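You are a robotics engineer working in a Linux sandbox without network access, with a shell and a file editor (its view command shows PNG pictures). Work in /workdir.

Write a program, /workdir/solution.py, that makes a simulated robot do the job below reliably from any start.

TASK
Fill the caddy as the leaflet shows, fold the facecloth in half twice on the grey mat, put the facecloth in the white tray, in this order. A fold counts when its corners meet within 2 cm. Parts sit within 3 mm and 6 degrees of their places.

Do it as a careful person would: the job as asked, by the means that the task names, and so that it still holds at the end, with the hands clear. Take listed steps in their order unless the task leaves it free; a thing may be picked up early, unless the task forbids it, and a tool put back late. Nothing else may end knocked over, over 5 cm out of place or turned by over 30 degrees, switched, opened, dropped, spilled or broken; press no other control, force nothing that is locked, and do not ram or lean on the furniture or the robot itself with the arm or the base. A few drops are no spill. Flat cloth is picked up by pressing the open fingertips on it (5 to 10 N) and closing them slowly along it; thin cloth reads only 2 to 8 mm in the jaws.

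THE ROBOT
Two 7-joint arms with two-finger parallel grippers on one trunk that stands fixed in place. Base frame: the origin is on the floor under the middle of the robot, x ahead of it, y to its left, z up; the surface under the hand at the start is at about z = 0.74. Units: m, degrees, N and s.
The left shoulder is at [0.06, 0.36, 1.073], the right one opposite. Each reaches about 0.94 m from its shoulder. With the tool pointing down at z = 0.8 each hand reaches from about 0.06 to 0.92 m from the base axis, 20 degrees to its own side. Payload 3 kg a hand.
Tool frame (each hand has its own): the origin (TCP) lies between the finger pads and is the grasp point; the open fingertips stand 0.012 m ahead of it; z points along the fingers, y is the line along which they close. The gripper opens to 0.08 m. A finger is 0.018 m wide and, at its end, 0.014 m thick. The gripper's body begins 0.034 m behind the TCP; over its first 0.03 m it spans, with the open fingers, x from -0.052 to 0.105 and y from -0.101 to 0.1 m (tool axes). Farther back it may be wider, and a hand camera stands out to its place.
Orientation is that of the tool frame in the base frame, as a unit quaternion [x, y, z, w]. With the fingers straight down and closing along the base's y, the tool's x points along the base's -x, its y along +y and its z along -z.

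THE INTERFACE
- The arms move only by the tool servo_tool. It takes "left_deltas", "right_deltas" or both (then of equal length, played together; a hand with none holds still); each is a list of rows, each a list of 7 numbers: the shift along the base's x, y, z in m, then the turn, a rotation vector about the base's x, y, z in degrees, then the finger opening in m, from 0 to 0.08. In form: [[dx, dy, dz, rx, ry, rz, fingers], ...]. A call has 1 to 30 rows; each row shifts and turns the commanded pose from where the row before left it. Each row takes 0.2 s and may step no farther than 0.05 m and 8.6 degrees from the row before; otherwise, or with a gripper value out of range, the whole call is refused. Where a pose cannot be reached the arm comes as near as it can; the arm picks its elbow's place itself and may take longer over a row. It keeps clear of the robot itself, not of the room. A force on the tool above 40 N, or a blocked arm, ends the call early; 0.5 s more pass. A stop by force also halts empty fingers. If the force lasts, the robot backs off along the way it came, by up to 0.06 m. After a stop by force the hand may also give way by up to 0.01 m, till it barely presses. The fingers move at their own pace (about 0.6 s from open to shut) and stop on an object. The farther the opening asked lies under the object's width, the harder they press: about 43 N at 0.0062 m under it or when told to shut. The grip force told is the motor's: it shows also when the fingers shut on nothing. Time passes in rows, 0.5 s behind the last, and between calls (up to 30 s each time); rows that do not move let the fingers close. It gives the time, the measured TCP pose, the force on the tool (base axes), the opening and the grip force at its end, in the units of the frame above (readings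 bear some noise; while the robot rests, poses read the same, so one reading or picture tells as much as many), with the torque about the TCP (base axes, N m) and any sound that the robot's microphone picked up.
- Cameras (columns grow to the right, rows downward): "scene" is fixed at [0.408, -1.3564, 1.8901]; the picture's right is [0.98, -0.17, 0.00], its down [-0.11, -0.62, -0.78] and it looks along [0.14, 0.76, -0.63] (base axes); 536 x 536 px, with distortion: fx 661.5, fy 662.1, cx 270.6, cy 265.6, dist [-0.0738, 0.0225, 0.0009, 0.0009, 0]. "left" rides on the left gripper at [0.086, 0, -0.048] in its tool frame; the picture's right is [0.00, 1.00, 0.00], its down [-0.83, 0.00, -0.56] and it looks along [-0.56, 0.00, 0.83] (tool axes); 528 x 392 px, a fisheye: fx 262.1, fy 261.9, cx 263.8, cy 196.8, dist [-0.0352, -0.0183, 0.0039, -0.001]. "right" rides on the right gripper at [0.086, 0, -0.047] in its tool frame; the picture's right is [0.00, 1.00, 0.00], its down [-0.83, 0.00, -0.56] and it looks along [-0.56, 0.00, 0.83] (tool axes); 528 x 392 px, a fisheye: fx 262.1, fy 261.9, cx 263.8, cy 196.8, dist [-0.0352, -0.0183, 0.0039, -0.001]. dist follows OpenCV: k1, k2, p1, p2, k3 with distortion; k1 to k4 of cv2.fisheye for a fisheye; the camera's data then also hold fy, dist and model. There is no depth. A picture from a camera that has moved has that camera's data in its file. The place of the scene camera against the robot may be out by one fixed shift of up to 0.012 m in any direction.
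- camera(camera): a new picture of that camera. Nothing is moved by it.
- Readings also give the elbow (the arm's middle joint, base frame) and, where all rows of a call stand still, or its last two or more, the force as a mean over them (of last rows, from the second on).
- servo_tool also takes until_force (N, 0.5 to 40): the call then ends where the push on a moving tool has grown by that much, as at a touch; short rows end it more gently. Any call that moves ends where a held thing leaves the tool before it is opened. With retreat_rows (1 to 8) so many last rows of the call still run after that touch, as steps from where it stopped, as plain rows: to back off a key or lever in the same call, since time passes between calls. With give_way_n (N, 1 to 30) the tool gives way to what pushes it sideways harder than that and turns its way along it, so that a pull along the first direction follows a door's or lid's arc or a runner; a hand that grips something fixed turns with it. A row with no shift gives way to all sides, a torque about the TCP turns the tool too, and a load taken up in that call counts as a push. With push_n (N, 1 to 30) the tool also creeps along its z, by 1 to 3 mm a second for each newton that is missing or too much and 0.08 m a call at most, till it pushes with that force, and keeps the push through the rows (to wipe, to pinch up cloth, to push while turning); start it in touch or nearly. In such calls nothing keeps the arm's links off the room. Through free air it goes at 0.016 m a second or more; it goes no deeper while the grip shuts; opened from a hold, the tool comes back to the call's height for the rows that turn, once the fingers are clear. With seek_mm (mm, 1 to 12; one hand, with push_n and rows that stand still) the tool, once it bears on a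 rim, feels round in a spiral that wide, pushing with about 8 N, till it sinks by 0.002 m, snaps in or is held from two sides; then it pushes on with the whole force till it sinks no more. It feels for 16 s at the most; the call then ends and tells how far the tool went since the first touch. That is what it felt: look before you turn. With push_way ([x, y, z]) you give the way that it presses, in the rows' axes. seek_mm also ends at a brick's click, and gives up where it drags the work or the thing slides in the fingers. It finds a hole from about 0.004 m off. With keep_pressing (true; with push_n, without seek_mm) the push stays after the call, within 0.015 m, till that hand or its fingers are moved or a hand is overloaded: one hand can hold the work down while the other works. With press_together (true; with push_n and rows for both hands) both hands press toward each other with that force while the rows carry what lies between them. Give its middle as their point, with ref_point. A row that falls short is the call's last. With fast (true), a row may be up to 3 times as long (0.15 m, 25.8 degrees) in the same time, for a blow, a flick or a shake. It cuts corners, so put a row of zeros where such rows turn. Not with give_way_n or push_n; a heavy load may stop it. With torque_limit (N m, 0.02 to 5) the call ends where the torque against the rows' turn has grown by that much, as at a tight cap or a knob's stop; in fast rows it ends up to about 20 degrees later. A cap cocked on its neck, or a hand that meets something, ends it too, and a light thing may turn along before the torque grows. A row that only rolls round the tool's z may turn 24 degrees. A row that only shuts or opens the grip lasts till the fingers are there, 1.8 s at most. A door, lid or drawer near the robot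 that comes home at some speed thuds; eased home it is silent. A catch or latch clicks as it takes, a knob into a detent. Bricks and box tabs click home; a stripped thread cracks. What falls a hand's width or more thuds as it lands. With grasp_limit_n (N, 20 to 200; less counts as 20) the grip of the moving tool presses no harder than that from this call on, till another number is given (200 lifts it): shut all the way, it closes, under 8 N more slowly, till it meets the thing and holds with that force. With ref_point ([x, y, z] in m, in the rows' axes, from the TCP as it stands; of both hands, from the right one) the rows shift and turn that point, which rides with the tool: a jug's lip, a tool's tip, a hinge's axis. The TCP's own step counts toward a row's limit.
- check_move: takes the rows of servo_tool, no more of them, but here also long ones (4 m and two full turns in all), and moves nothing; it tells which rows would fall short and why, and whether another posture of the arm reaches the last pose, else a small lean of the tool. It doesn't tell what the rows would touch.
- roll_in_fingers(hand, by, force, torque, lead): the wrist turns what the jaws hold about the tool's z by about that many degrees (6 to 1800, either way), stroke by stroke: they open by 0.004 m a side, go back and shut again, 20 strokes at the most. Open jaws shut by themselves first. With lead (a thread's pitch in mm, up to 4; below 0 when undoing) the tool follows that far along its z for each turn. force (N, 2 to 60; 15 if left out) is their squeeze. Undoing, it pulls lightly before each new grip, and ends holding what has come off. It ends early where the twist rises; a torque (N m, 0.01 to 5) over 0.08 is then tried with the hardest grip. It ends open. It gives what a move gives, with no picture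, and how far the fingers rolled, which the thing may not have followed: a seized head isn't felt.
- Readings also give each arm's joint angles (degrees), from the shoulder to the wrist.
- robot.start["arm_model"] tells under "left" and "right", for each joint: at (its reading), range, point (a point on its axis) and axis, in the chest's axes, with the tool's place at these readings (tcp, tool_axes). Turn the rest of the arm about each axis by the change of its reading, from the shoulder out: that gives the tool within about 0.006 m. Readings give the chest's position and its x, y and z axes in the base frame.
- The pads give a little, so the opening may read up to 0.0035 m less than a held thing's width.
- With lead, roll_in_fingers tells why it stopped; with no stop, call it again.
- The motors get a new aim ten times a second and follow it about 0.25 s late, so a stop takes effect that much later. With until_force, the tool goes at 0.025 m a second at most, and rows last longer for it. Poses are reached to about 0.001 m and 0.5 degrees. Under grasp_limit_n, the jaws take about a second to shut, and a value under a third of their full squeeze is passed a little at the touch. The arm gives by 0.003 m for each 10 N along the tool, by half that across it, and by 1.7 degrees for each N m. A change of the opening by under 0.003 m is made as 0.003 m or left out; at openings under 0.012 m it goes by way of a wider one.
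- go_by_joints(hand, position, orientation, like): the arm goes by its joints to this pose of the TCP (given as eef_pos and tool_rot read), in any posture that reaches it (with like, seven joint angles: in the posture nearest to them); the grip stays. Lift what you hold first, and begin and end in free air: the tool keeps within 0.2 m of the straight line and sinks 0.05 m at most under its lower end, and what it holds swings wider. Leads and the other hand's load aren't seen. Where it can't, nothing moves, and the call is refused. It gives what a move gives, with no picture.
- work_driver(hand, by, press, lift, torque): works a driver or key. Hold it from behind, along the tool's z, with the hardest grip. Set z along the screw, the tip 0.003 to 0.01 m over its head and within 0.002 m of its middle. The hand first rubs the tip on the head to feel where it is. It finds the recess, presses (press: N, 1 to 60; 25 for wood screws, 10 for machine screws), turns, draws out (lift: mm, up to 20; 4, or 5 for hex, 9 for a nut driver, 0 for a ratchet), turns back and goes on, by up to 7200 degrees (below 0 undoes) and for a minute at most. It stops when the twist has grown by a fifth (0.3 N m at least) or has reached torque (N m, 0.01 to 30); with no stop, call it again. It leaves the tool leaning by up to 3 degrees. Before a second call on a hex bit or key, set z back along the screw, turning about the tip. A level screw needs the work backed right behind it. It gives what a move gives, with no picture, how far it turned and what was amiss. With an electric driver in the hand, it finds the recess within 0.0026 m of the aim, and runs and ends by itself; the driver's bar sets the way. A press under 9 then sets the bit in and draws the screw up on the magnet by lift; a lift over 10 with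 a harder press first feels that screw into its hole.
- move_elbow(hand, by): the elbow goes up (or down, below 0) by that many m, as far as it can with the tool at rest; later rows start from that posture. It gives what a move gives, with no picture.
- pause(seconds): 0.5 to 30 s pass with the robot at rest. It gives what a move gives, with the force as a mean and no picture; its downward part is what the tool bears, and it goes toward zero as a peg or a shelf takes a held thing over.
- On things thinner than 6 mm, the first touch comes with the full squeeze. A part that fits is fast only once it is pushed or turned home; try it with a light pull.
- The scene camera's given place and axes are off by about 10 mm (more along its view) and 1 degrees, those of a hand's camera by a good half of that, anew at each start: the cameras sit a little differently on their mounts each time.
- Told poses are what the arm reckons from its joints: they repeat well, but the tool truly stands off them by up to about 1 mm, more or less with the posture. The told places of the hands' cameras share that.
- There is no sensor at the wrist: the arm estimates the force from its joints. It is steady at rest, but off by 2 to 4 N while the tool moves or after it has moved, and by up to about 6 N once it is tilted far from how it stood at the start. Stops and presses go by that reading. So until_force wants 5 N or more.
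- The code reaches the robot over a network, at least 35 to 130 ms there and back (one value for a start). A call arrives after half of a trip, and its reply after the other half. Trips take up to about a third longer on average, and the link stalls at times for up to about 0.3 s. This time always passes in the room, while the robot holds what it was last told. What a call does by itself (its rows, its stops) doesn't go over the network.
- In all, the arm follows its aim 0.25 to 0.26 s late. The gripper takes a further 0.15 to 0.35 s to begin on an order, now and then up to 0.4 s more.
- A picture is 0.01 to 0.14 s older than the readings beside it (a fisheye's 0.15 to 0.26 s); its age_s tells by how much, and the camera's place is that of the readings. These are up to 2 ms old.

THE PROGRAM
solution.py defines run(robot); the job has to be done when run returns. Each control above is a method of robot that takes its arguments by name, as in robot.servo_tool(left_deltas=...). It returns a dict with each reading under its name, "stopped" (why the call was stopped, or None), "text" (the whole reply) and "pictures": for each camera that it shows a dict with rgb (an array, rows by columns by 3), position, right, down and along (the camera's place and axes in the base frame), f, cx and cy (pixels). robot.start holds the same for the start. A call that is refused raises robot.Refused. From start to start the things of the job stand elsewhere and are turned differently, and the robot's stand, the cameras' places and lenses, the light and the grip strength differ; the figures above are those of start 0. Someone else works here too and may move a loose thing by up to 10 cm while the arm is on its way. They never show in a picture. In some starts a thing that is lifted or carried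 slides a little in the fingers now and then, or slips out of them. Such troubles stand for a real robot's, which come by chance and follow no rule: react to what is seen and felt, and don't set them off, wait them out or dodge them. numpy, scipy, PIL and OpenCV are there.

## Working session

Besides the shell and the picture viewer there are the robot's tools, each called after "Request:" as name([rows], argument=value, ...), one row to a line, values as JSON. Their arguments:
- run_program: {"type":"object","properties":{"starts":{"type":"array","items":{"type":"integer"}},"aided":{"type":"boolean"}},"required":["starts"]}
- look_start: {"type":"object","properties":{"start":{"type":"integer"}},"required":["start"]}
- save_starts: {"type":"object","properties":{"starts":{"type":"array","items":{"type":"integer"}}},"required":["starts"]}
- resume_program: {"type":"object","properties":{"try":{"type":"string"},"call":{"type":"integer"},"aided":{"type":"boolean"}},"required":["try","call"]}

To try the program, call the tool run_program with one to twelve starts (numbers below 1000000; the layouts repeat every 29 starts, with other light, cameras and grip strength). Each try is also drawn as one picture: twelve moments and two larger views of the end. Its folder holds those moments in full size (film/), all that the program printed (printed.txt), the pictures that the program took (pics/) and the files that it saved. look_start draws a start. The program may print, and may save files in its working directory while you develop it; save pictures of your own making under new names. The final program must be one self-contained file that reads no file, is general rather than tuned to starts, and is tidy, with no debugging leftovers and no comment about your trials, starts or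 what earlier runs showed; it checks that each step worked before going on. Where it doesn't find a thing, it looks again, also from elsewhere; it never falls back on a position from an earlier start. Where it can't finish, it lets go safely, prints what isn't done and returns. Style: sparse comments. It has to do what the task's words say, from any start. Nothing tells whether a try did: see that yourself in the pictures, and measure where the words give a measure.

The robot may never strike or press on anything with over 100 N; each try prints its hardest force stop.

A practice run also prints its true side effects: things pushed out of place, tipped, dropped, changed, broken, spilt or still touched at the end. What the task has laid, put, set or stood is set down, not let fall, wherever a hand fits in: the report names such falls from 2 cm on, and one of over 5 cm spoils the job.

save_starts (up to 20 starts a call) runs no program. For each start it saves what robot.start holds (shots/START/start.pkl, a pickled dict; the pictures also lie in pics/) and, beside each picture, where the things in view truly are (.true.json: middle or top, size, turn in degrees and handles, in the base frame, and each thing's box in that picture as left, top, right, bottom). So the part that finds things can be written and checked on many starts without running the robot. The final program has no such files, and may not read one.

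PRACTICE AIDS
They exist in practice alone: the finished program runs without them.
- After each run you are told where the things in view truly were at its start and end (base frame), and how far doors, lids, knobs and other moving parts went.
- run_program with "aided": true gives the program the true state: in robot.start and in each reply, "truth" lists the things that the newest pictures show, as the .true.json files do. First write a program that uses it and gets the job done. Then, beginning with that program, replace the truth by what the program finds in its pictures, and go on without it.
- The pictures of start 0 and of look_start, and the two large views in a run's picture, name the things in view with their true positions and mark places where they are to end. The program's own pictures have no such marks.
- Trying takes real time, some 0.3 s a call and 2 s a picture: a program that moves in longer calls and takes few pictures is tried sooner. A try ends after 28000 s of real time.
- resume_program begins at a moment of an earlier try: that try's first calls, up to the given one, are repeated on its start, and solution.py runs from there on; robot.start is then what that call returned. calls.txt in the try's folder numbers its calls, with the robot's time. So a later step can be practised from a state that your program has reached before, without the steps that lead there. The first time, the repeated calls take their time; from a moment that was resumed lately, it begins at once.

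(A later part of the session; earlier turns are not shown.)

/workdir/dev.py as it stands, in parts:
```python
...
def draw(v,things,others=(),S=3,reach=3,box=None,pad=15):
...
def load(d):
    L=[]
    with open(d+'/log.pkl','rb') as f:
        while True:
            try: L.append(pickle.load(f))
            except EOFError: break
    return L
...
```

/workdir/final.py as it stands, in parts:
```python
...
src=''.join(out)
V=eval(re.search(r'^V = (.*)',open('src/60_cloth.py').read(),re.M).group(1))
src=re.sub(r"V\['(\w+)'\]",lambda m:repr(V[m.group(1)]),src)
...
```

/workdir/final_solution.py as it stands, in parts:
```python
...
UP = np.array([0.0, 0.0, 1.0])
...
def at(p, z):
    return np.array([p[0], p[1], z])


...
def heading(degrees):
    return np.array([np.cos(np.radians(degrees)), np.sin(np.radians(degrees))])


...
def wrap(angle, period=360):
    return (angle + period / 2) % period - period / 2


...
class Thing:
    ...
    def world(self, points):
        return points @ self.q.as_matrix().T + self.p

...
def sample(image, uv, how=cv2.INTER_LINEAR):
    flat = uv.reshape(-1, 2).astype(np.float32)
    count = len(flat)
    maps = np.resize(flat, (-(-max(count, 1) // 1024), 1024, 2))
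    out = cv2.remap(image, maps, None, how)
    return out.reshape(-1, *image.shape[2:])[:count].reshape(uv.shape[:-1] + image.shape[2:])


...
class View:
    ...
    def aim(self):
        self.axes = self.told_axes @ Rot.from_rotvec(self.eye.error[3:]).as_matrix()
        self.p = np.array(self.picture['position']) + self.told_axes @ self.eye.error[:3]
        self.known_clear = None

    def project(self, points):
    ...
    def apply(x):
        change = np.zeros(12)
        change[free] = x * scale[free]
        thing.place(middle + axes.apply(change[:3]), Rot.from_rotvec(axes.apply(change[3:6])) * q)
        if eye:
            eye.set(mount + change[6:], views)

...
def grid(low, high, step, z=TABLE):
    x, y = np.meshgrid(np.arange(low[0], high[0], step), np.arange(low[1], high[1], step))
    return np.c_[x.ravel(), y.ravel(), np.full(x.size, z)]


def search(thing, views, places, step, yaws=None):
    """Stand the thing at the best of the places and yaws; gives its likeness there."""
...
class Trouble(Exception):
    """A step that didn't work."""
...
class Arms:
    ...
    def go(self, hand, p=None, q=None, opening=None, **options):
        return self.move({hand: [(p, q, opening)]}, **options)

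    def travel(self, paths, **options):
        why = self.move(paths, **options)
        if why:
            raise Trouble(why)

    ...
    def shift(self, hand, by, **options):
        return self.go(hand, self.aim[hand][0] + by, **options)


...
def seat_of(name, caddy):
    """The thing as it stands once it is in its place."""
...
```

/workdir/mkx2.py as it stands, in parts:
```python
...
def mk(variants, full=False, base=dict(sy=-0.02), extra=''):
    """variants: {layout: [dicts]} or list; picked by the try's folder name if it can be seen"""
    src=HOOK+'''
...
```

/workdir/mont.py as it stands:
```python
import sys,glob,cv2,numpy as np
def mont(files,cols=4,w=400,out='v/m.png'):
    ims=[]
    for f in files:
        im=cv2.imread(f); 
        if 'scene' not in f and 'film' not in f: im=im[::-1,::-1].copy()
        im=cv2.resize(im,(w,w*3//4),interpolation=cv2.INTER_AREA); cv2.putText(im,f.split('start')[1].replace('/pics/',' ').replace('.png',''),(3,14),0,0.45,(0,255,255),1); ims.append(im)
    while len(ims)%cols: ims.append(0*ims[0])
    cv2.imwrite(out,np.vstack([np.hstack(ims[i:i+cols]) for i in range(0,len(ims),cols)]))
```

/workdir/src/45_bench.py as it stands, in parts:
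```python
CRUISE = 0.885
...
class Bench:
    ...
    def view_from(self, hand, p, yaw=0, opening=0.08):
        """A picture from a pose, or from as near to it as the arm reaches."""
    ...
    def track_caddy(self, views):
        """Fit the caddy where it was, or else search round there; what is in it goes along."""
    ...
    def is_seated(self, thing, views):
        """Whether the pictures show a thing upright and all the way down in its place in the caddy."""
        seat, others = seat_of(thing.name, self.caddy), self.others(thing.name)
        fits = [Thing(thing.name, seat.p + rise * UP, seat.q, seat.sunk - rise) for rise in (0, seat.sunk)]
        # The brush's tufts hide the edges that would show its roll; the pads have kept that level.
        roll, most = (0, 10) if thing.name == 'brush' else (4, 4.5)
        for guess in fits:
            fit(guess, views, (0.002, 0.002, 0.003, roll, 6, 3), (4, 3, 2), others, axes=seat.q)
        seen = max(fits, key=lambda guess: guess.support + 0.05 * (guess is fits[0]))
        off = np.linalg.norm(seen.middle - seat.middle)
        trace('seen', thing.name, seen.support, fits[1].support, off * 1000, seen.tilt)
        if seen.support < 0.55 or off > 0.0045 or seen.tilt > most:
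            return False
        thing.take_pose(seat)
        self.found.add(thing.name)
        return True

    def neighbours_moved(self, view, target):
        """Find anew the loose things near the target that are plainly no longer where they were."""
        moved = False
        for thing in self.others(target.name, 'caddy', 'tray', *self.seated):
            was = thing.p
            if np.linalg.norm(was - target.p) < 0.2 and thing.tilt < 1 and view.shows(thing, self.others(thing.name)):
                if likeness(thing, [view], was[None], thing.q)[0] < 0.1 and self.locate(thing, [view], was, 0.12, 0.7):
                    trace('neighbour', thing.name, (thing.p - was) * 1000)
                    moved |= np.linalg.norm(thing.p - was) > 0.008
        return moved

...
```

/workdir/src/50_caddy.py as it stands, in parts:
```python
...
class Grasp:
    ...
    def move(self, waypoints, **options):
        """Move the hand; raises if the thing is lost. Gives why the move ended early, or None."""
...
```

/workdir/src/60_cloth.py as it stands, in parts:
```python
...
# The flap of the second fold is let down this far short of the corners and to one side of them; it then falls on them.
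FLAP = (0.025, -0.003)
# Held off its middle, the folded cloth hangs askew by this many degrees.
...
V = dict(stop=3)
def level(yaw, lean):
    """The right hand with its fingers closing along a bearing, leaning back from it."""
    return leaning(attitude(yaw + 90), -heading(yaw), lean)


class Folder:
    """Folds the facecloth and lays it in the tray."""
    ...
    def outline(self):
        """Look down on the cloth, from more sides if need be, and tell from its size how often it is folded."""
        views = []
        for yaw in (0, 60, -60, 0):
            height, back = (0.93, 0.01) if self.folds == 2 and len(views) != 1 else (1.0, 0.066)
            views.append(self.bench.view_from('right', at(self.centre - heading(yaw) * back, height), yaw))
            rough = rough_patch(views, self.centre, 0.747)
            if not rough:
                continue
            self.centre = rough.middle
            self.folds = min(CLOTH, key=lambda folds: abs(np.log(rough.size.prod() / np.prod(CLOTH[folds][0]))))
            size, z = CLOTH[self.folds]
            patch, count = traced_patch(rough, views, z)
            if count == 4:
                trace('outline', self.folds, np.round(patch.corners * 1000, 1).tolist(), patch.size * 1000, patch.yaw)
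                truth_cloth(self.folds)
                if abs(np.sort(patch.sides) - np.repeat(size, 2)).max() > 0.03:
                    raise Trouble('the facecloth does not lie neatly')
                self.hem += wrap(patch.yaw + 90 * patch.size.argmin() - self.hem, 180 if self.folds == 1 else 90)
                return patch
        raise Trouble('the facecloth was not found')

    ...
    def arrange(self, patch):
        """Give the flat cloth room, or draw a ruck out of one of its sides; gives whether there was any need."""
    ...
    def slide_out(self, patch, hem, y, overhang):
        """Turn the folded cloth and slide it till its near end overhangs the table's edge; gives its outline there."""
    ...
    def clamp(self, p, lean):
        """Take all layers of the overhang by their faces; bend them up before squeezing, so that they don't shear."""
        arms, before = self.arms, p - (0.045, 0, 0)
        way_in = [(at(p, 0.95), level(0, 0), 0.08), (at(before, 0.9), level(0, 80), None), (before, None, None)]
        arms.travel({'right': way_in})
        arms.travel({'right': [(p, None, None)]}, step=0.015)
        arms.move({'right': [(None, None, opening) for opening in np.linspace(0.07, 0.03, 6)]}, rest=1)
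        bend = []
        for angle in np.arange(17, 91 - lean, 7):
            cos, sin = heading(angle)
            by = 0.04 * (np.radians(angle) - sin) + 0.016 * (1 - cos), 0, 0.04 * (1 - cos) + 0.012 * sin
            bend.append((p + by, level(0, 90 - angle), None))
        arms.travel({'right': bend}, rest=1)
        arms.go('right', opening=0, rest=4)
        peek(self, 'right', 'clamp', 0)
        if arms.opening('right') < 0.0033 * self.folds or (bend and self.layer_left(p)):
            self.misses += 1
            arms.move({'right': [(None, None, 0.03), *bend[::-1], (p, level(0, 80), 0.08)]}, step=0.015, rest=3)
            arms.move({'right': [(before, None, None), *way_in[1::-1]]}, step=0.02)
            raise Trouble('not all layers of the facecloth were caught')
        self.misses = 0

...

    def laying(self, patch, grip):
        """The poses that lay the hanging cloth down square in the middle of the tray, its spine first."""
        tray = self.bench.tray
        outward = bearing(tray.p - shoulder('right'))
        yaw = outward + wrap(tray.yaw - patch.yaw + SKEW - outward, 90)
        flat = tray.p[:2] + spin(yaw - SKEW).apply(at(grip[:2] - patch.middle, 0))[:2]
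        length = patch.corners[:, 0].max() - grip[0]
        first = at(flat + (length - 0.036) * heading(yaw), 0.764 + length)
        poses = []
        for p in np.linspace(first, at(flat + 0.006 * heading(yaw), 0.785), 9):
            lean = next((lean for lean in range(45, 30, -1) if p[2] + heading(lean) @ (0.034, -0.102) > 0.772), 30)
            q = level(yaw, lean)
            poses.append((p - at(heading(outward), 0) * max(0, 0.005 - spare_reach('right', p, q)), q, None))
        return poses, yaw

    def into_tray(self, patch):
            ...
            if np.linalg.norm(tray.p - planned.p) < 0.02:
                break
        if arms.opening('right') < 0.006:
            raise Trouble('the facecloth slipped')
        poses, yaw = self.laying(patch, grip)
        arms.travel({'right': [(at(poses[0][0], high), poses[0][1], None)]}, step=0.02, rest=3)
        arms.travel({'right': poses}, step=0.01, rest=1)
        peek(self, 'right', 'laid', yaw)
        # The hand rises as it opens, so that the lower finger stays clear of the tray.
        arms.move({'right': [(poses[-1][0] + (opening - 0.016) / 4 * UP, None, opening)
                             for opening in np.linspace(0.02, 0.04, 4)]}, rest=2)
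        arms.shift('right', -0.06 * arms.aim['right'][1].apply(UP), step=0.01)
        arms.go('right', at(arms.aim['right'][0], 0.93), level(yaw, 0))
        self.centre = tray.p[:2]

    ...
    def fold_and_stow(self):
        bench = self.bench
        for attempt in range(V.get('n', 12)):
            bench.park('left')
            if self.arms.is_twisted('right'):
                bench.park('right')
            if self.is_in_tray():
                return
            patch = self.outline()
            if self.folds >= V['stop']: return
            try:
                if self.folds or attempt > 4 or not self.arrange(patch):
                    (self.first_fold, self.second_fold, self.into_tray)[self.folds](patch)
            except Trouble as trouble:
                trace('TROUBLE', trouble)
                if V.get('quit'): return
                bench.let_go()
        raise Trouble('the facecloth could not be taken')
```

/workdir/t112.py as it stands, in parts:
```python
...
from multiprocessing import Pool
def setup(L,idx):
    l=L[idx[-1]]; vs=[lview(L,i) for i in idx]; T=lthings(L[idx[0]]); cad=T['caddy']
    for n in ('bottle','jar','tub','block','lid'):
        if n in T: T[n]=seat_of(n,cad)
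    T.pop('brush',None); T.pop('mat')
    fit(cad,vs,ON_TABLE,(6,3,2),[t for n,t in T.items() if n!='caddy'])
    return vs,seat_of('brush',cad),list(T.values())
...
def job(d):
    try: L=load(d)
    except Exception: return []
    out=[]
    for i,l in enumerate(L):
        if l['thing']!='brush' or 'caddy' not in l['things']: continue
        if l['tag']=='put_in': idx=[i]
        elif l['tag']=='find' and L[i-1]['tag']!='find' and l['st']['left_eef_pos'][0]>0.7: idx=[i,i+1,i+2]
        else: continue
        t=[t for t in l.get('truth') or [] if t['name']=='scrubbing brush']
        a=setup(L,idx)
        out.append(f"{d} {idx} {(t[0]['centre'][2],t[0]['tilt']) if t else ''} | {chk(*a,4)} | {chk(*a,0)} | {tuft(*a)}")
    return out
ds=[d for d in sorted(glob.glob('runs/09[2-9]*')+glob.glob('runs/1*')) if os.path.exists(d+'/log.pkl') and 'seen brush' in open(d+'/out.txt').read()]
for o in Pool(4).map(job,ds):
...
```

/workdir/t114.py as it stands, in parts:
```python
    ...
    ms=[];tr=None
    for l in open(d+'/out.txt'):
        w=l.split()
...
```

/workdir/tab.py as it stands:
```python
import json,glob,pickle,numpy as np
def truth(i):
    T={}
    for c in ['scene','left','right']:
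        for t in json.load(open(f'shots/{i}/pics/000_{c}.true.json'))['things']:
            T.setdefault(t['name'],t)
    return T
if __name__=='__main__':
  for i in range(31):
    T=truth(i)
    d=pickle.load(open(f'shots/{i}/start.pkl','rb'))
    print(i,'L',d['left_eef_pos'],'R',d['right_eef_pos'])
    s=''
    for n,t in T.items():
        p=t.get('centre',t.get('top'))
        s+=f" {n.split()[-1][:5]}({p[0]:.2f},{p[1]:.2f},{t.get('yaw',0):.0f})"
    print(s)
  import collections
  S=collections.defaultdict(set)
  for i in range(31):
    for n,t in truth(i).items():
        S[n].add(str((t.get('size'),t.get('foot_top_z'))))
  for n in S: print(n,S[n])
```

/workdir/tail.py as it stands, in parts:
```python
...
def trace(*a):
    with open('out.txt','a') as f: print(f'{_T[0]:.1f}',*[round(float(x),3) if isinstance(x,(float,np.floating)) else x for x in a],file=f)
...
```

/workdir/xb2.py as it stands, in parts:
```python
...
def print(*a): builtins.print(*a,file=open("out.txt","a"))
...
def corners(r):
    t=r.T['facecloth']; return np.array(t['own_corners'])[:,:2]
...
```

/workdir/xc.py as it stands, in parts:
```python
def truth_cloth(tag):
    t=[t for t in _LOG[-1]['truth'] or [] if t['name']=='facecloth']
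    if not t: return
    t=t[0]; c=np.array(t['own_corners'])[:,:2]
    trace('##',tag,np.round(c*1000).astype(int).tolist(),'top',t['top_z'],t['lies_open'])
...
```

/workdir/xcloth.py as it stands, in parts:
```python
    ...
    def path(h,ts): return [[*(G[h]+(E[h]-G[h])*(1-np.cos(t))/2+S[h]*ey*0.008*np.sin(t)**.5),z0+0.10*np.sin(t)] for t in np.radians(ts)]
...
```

```bash
cd /workdir; cat > t115.py <<'E'
from dev import *
import os
R=[]
for d in sorted(glob.glob('runs/10[5-9]*')+glob.glob('runs/11[023]*')):
    try: T=open(d+'/out.txt').read().split('\n'); L=load(d)
    except: continue
    for l in T:
        w=l.split()
        if len(w)<4: continue
        if w[1]=='pic' and w[5]=='outline': i=int(w[2])
        if w[1]=='%%' and w[2]=='clamp':
            op=float(l[l.index(']]')+2:].split()[0]); t=[t for t in L[i]['truth'] if t['name']=='facecloth']
            if not t: continue
            c=np.array(t[0]['own_corners'])*1000; b=(L[i]['things']['mat'][0][0]-0.185)*1000
            R.append((int(w[3]),op,d[5:],(c[:,0]-b).round().astype(int),c[:,2].round().astype(int)))
for r in sorted(R,key=lambda r:r[:3]):
    if r[0]==2 or r[1]<4.85 or r[1]>5.45: print(*r)
E
python3 t115.py | cut -c1-170
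```

```text
1 4.7 107_start435 [269 -29 -30 265] [749 737 727 743]
1 4.7 110_start501 [270 -26 -32 259] [748 741 725 743]
1 4.8 107_start434 [268 -29 -30 264] [749 736 726 743]
1 4.8 109_start472 [263 -29 -27 261] [748 734 723 743]
1 5.5 107_start436 [271 -26 -27 268] [749 736 727 743]
1 5.5 107_start437 [265 -26 -27 262] [749 736 726 743]
1 5.5 107_start440 [265 -27 -28 263] [748 737 729 743]
1 5.6 110_start478 [270 -29 -34 260] [749 739 725 743]
1 5.6 110_start480 [268 -29 -34 259] [749 737 723 743]
1 5.6 112_start4003 [267 -30 -30 263] [749 735 725 743]
1 5.6 113_start4003 [268 -29 -29 265] [748 735 725 743]
1 5.6 113_start504 [265 -25 -26 261] [749 738 726 743]
1 5.7 107_start441 [270 -28 -29 266] [749 737 728 743]
2 8.0 113_start503 [  7 -17 -24  14] [744 688 709 742]
2 8.7 110_start501 [-37 -37 -36 -24] [729 739 746 731]
2 9.0 105_start411 [-28 -40 -30 -23] [731 732 751 726]
2 9.0 106_start3007 [-32 -42 -36 -27] [728 730 745 723]
2 9.0 106_start425 [-32 -38 -32 -25] [725 731 750 718]
2 9.0 107_start435 [-35 -40 -32 -29] [727 735 751 723]
2 9.0 109_start468 [-33 -44 -36 -25] [733 736 748 730]
2 9.2 105_start3001 [-30 -43 -34 -26] [734 737 749 730]
2 9.2 105_start3008 [-34 -40 -32 -29] [725 731 749 721]
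2 9.2 105_start3010 [-29 -42 -33 -24] [727 727 743 723]
2 9.2 105_start423 [-29 -41 -33 -24] [727 728 744 723]
2 9.2 106_start3008 [-32 -41 -32 -28] [730 733 749 724]
2 9.2 107_start432 [-33 -39 -33 -27] [719 727 745 715]
2 9.2 109_start472 [-35 -40 -31 -28] [724 730 749 719]
2 9.2 110_start481 [-34 -38 -29 -25] [722 732 751 716]
2 9.2 113_start4009 [-32 -40 -34 -26] [729 733 748 725]
2 9.3 105_start3007 [-35 -40 -34 -28] [719 727 745 716]
2 9.3 109_start464 [-31 -42 -32 -25] [732 734 748 727]
2 9.3 109_start465 [-34 -40 -31 -27] [730 736 752 727]
2 9.3 109_start470 [-33 -41 -37 -24] [739 745 752 735]
2 9.3 109_start471 [-29 -42 -38 -20] [738 740 748 736]
2 9.4 105_start425 [-32 -40 -33 -27] [729 734 751 724]
2 9.4 106_start431 [-33 -38 -32 -26] [726 734 750 721]
2 9.4 109_start469 [-32 -40 -31 -27] [731 735 751 725]
2 9.4 113_start502 [-34 -39 -32 -27] [720 728 746 716]
2 9.4 113_start507 [-32 -42 -34 -27] [733 737 749 728]
2 9.5 105_start409 [-33 -40 -34 -25] [725 731 748 719]
2 9.5 105_start422 [-35 -40 -32 -30] [725 733 749 719]
2 9.5 106_start3001 [-35 -43 -37 -29] [729 733 748 725]
2 9.5 106_start409 [-34 -39 -33 -25] [722 730 748 716]
2 9.5 106_start422 [-36 -40 -33 -30] [724 733 750 718]
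2 9.5 106_start423 [-33 -38 -32 -26] [726 733 751 721]
2 9.5 107_start434 [-36 -42 -36 -30] [723 729 745 719]
2 9.5 107_start438 [-35 -40 -31 -29] [726 734 751 722]
2 9.5 107_start439 [-29 -41 -32 -25] [729 731 747 724]
2 9.5 109_start467 [-34 -38 -30 -28] [725 734 750 721]
2 9.5 110_start482 [-34 -39 -31 -25] [724 732 750 719]
2 9.6 105_start431 [-32 -39 -32 -27] [729 734 750 723]
2 9.6 107_start443 [-35 -41 -34 -28] [721 728 745 717]
2 9.6 109_start466 [-36 -42 -36 -28] [724 731 746 721]
2 9.6 110_start476 [-33 -38 -30 -26] [720 731 749 715]
2 9.6 113_start505 [-33 -39 -33 -27] [727 733 750 722]
2 9.7 105_start413 [-33 -39 -33 -25] [724 729 748 718]
2 9.7 106_start411 [-32 -38 -32 -25] [714 725 746 711]
2 9.7 107_start413 [-31 -36 -28 -24] [725 733 751 720]
2 9.7 107_start436 [-32 -38 -33 -24] [723 729 748 718]
2 9.7 109_start473 [-36 -40 -38 -28] [726 736 745 725]
2 9.7 113_start506 [-33 -38 -32 -28] [721 728 748 717]
2 9.8 107_start433 [-32 -39 -32 -26] [723 729 748 718]
2 9.9 110_start480 [-38 -41 -36 -28] [725 738 747 721]
2 9.9 110_start496 [-38 -41 -38 -28] [720 734 744 716]
2 10.0 107_start437 [-34 -40 -31 -28] [724 730 748 719]
2 10.0 110_start478 [-38 -38 -37 -25] [730 740 746 730]
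2 10.1 106_start3010 [-34 -39 -32 -26] [714 726 746 710]
2 10.2 112_start4003 [-34 -39 -32 -28] [725 732 749 720]
2 10.4 107_start441 [-34 -40 -34 -28] [724 730 747 720]
2 10.5 105_start415 [-33 -41 -33 -28] [730 735 750 725]
2 10.5 106_start415 [-35 -40 -35 -28] [715 726 742 712]
2 10.5 107_start440 [-35 -40 -32 -29] [721 728 746 716]
2 10.6 110_start475 [-34 -40 -33 -26] [714 724 751 709]
2 11.3 113_start504 [-33 -39 -32 -26] [717 728 748 714]
2 11.5 113_start4003 [-34 -39 -34 -26] [712 722 742 709]
2 12.0 110_start493 [-37 -42 -39 -28] [709 726 741 708]
2 12.2 110_start474 [-29 -42 -44 -22] [711 703 727 709]
```

```bash
cd /workdir; cat > t116.py <<'E'
from dev import *
import re
src=open('t112.py').read(); exec(src[src.index('def setup'):src.index('def chk')])
ims=[]
for d,i in (('113_start4003',29),('112_start4003',29),('113_start502',None),('113_start503',None),('113_start505',None),('113_start506',None),('113_start507',None),('113_start4009',None)):
    L=load('runs/'+d); i=i or [k for k,l in enumerate(L) if l['thing']=='brush' and l['tag']=='put_in'][0]
    vs,seat,oth=setup(L,[i]); im=draw(vs[0],[seat],oth,S=4,pad=12); ims.append(im)
H=max(i.shape[0] for i in ims);W=max(i.shape[1] for i in ims)
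ims=[cv2.copyMakeBorder(i,0,H-i.shape[0],0,W-i.shape[1],0) for i in ims]
cv2.imwrite('v/b.png',cv2.resize(np.vstack([np.hstack(ims[:3]),np.hstack(ims[3:6]),np.hstack(ims[5:8])]),None,fx=.8,fy=.8))
E
python3 t116.py
```

```text
(no output)
```

View /workdir/v/b.png

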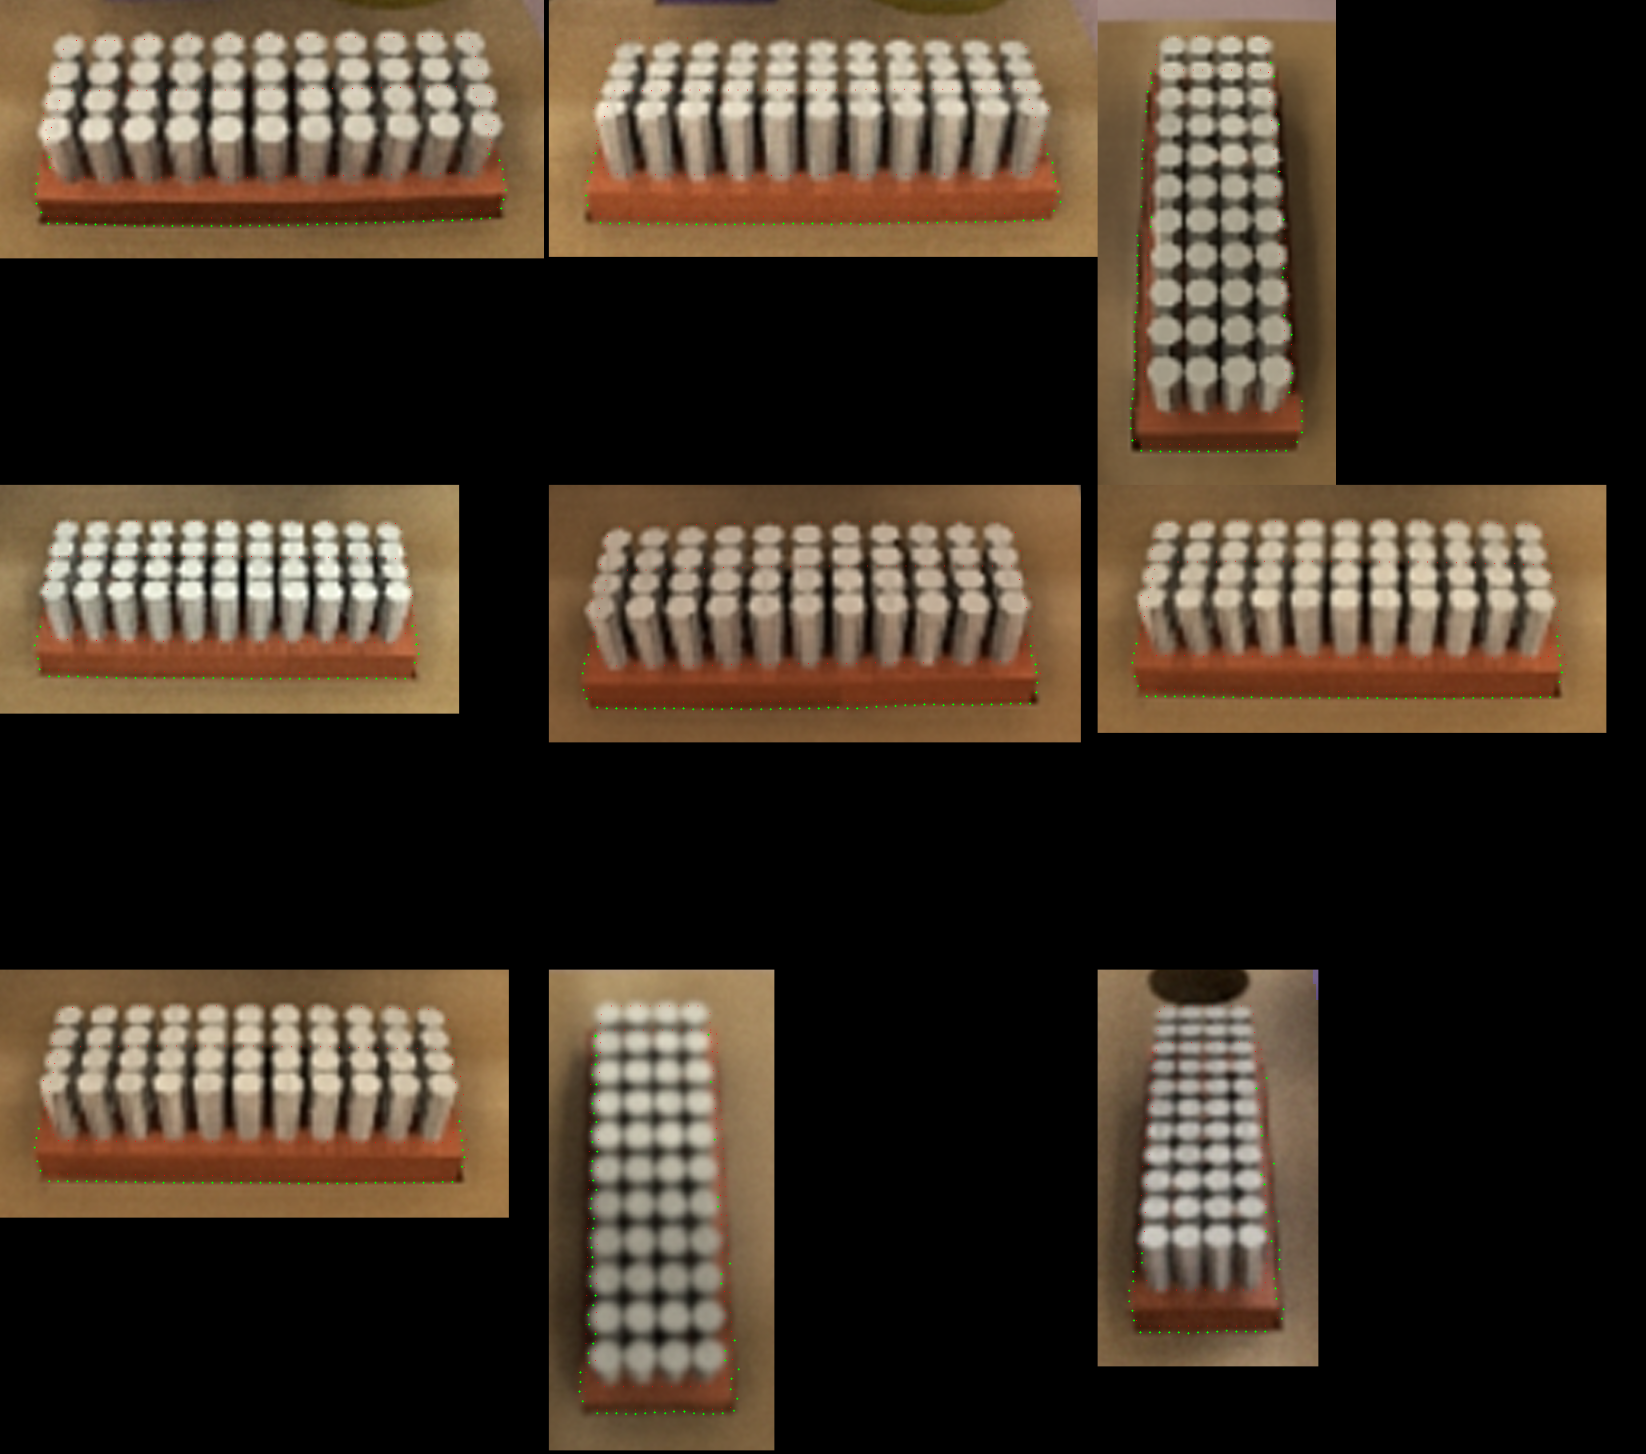

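```bash
cd /workdir; cat > t117.py <<'E'
from dev import *
import os
src=open('t112.py').read(); exec(src[src.index('def setup'):src.index('def chk')])
pts=grid((-0.02,-0.02),(0.02,0.0201),0.001,0.024)
for d in sorted(glob.glob('runs/09[2-9]*')+glob.glob('runs/1*')):
    if not(os.path.exists(d+'/log.pkl') and 'seen brush' in open(d+'/out.txt').read()): continue
    L=load(d)
    for i,l in enumerate(L):
        if l['thing']!='brush' or l['tag'] not in('put_in','find') or 'caddy' not in l['things']: continue
        t=[t for t in l.get('truth') or [] if t['name']=='scrubbing brush']
        if not t or t[0]['centre'][2]<0.768: continue
        vs,seat,oth=setup(L,[i]); v=vs[0]
        loc=seat.q.inv().apply(v.p-seat.world(np.array([0,0,0.024]))); ang=np.degrees(np.arctan2(loc[1],loc[2]))
        if abs(ang)>32: continue
        uv=v.project(seat.world(pts)); o=''
        for s in (v.share['white'],v.share['grey']+v.share['pink'],1-v.share['wood']-v.share['red']-v.share['amber']-v.share['yellow']):
            s=sample(s,uv); o+=' | %5.1f (%.2f)'%(s@pts[:,1]/s.sum()*1e3,s.mean())
        print(d[5:],i,t[0]['tilt'],'ang %.0f'%ang,o)
E
python3 t117.py
```

```text
092_start290 29 0 ang 0  |  -0.9 (0.36) |  -0.9 (0.38) |  -0.9 (0.46)
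092_start292 29 0 ang 2  |   0.1 (0.35) |   0.4 (0.38) |   0.4 (0.48)
092_start296 29 0 ang -0  |  -1.0 (0.36) |  -0.9 (0.37) |  -0.9 (0.46)
092_start304 29 0 ang -0  |   0.6 (0.34) |   0.4 (0.35) |   0.6 (0.46)
092_start304 30 0 ang -16  |  -0.4 (0.43) |  -0.5 (0.44) |  -0.4 (0.49)
092_start304 32 0 ang -21  |  -0.8 (0.42) |  -0.9 (0.43) |  -0.9 (0.48)
092_start339 33 0 ang 3  |  -0.1 (0.31) |   0.0 (0.32) |   0.0 (0.45)
098_start2001 29 0 ang 1  |  -0.9 (0.41) |  -0.8 (0.43) |  -0.9 (0.47)
098_start2001 30 0 ang 17  |   0.1 (0.46) |   0.4 (0.48) |   0.4 (0.49)
098_start2001 32 0 ang 23  |   0.4 (0.47) |   0.6 (0.48) |   0.7 (0.50)
098_start2003 29 0 ang 2  |   0.3 (0.34) |   0.8 (0.38) |   0.8 (0.49)
098_start2007 33 0 ang -1  |  -0.7 (0.30) |  -0.6 (0.32) |  -0.6 (0.45)
098_start2008 29 0 ang 1  |  -0.9 (0.38) |  -0.7 (0.41) |  -0.7 (0.46)
098_start2010 29 0 ang 1  |  -0.6 (0.36) |  -0.5 (0.38) |  -0.6 (0.45)
112_start4009 39 0 ang -0  |  -0.2 (0.36) |  -0.1 (0.38) |  -0.2 (0.46)
112_start4009 40 0 ang 14  |   0.1 (0.44) |   0.3 (0.45) |   0.2 (0.48)
112_start4009 42 0 ang 26  |   1.2 (0.46) |   1.3 (0.47) |   1.6 (0.51)
112_start4009 53 0 ang 14  |   0.8 (0.43) |   1.1 (0.44) |   1.0 (0.48)
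112_start4009 55 0 ang 26  |   1.8 (0.46) |   2.0 (0.47) |   2.2 (0.51)
112_start4009 60 17 ang 14  |  -2.4 (0.46) |  -2.1 (0.48) |  -2.1 (0.51)
112_start4009 62 17 ang 26  |  -1.9 (0.46) |  -1.5 (0.48) |  -1.4 (0.52)
112_start4009 67 0 ang 14  |   0.5 (0.43) |   0.8 (0.45) |   0.7 (0.47)
112_start4009 69 0 ang 26  |   1.5 (0.46) |   1.7 (0.47) |   2.0 (0.51)
112_start4009 75 0 ang -0  |  -0.2 (0.36) |  -0.0 (0.38) |  -0.1 (0.46)
112_start4009 76 0 ang 14  |   0.2 (0.44) |   0.4 (0.45) |   0.3 (0.48)
112_start4009 78 0 ang 26  |   1.0 (0.45) |   1.2 (0.46) |   1.6 (0.51)
113_start4009 29 0 ang 1  |  -0.4 (0.35) |  -0.3 (0.39) |  -0.4 (0.45)
113_start502 33 0 ang 1  |  -0.9 (0.35) |  -0.8 (0.36) |  -0.8 (0.45)
113_start502 34 0 ang 20  |   0.4 (0.41) |   0.5 (0.42) |   0.6 (0.48)
113_start502 36 0 ang 21  |   0.4 (0.41) |   0.5 (0.42) |   0.7 (0.49)
113_start507 29 0 ang 1  |   1.0 (0.38) |   0.8 (0.40) |   0.9 (0.47)
```

```bash
cd /workdir; python3 - <<'E'
import cv2,glob,numpy as np
ims=[]
for f in ['runs/113_start503/film/10_412s.png','runs/113_start503/film/00_0s.png']:
    im=cv2.imread(f); ims.append(cv2.resize(im[100:250,250:400],None,fx=5,fy=5,interpolation=cv2.INTER_CUBIC))
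cv2.imwrite('v/b.png',np.hstack(ims))
E
for d in runs/09[4-8]* runs/10* runs/11[023]*; do [ -f $d/out.txt ] && awk -v d=$d '/outline 2/ && !s {s=1; print d, $0}' $d/out.txt; done | python3 -c "
import sys,re
R=[]
for l in sys.stdin:
    m=re.search(r'\]\] \[ *([\d.]+) +([\d.]+)',l); R.append((float(m[1]),float(m[2]),l.split()[0]))
R.sort(); print(len(R),R[:3],R[len(R)//2],R[-8:])"
```

```text
109 [(144.2, 142.7, 'runs/110_start474'), (145.1, 135.9, 'runs/110_start484'), (152.0, 141.9, 'runs/104_start3007')] (157.3, 143.3, 'runs/098_start2003') [(159.4, 143.4, 'runs/097_start322'), (159.4, 143.4, 'runs/105_start3010'), (159.4, 145.3, 'runs/097_start344'), (159.6, 142.6, 'runs/100_start3010'), (159.8, 141.8, 'runs/109_start465'), (159.8, 142.7, 'runs/105_start411'), (160.3, 144.8, 'runs/109_start470'), (179.2, 140.7, 'runs/113_start503')]
```

View /workdir/v/b.png

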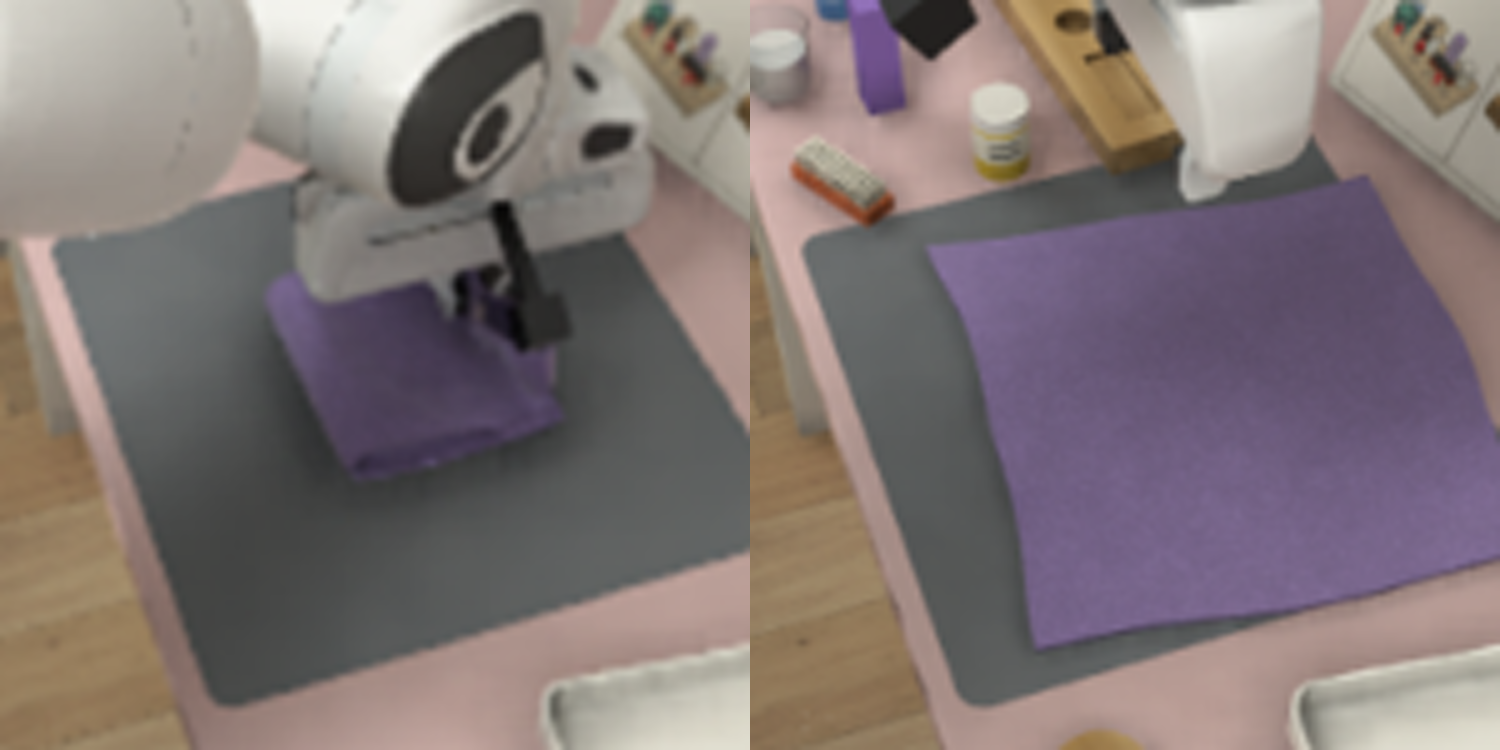

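```bash
cd /workdir; cp -r src src_old9; python3 - <<'E'
import re,glob,numpy as np
R=[]
for d in glob.glob('runs/09[4-8]*')+glob.glob('runs/10*')+glob.glob('runs/11[023]*'):
    try: T=[l for l in open(d+'/out.txt') if ' outline 2' in l and ' IN ' not in l]
    except: continue
    for k,l in enumerate(T):
        P=np.array(eval(l[l.index('[['):l.index(']]')+2])); s=np.sort(np.linalg.norm(P-np.roll(P,1,0),axis=1)); R.append((round(s[-1]),round(s[0]),k,d[5:]))
R.sort(); print(R[-8:], min(r[1] for r in R))
def sub(f,a,b):
    s=open(f).read(); assert s.count(a)==1,(f,a,s.count(a)); open(f,'w').write(s.replace(a,b))
f='src/45_bench.py'
sub(f,'''        # The brush's tufts hide the edges that would show its roll; the pads have kept that level.
''','''        # The brush's tufts hide the edges that would show its roll, so that is looked at apart.
''')
sub(f,'''seen.tilt > most:
            return False
''','''seen.tilt > most or (not roll and self.brush_leans()):
            return False
''')
sub(f,'''    def neighbours_moved(''','''    def brush_leans(self):
        """Look along the brush: if one side rides on the rim, its tufts stand off the middle of the pocket."""
        seat = seat_of('brush', self.caddy)
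        yaw = wrap(seat.yaw + 40, 180) - 40
        view = self.view_from('left', at(seat.p[:2] - 0.01 * heading(yaw), CRUISE), yaw)
        self.track_caddy([view])
        points = grid((-0.02, -0.02), (0.02, 0.0205), 0.001, seat.height)
        tufts = sample(view.share['tufts'], view.project(seat_of('brush', self.caddy).world(points)))
        trace('leans', tufts @ points[:, 1] / tufts.sum() * 1000, tufts.mean(), self.caddy.support)
        return abs(tufts @ points[:, 1]) > 0.002 * tufts.sum()

    def neighbours_moved(''')
f='src/60_cloth.py'
sub(f,'FLAP = (0.025, -0.003)','FLAP = (0.023, -0.003)')
sub(f,'''        arms, before = self.arms, p - (0.045, 0, 0)
''','''        # The hand comes in low, since the overhang droops.
        arms, before, below = self.arms, p - (0.045, 0, 0.011), p - (0, 0, 0.011)
''')
sub(f,"arms.travel({'right': [(p, None, None)]}, step=0.015)","arms.travel({'right': [(below, None, None), (p, None, None)]}, step=0.015)")
sub(f,"if abs(np.sort(patch.sides) - np.repeat(size, 2)).max() > 0.03:","if abs(np.sort(patch.sides) - np.repeat(size, 2)).max() > (0.03, 0.03, 0.08)[self.folds]:")
sub(f,'''    def laying(self''','''    def unfold(self, patch):
        """Undo an uneven second fold: lift the end that sticks out till the strip hangs, and lay that down again."""
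        arms = self.arms
        patch = self.slide_out(patch, -90, -0.04, 0.028)
        grip = np.array([self.brink - 0.016, patch.corners[:2, 1].mean() - 0.02, 0.747])
        self.folds = 1
        self.clamp(grip, 80)
        if arms.opening('right') > 0.007:
            raise Trouble('both ends of the facecloth were caught')
        y = self.mat[1] - 0.02
        way_up = (0.03, grip[1], 0.83, 45), (0.12, grip[1], 0.95, 35), (0.18, grip[1], 1.07, 35), (0.28, y, 1.07, 45)
        way_down = (0.28, y, 1.035, 45), (0.08, y, 0.83, 45), (0.03, y, 0.785, 30)
        for way in way_up, way_down:
            arms.travel({'right': [((self.brink + x, y, z), level(0, lean), None) for x, y, z, lean in way]},
                        step=0.012, rest=3)
        self.release(0)
        self.centre = self.mat

    def release(self, yaw):
        """Let go of a laid end, rising while opening so that the lower finger doesn't press, and draw back."""
        arms, p = self.arms, self.arms.aim['right'][0]
        arms.move({'right': [(p + (opening - 0.016) / 4 * UP, None, opening)
                             for opening in np.linspace(0.02, 0.04, 4)]}, rest=2)
        arms.shift('right', -0.06 * arms.aim['right'][1].apply(UP), step=0.01)
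        arms.go('right', at(arms.aim['right'][0], 0.93), level(yaw, 0))

    def laying(self''')
s=open(f).read(); a=s.index("        # The hand rises as it opens"); b=s.index("        self.centre = tray.p[:2]")
open(f,'w').write(s[:a]+"        self.release(yaw)\n"+s[b:])
sub(f,'''                if self.folds or attempt > 4 or not self.arrange(patch):
''','''                if self.folds == 2 and patch.sides.max() > 0.172:
                    self.unfold(patch)
                elif self.folds or attempt > 4 or not self.arrange(patch):
''')
E
python3 - <<'E'
from mkx2 import mk
mk({508:dict(f0=-0.03),509:dict(f0=0.07),510:dict(f0=-0.015),511:dict(f0=-0.04),512:dict(f0=0.06),513:dict(f0=-0.025)},full=False,base={'n':8},extra='''
_sf=Folder.second_fold
def sf(self,patch):
    global FLAP
    keep=FLAP
    if 'f0' in V: FLAP=(V['f0'],FLAP[1])
    try: _sf(self,patch); V.pop('f0',0)
    finally: FLAP=keep
Folder.second_fold=sf
''')
E
```

```text
[(164, 143, 0, '107_start438'), (164, 144, 0, '096_start344'), (165, 142, 0, '096_start326'), (165, 144, 0, '109_start467'), (166, 142, 0, '097_start322'), (166, 144, 0, '097_start344'), (168, 145, 0, '104_start409'), (187, 136, 0, '113_start503')] 118
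```

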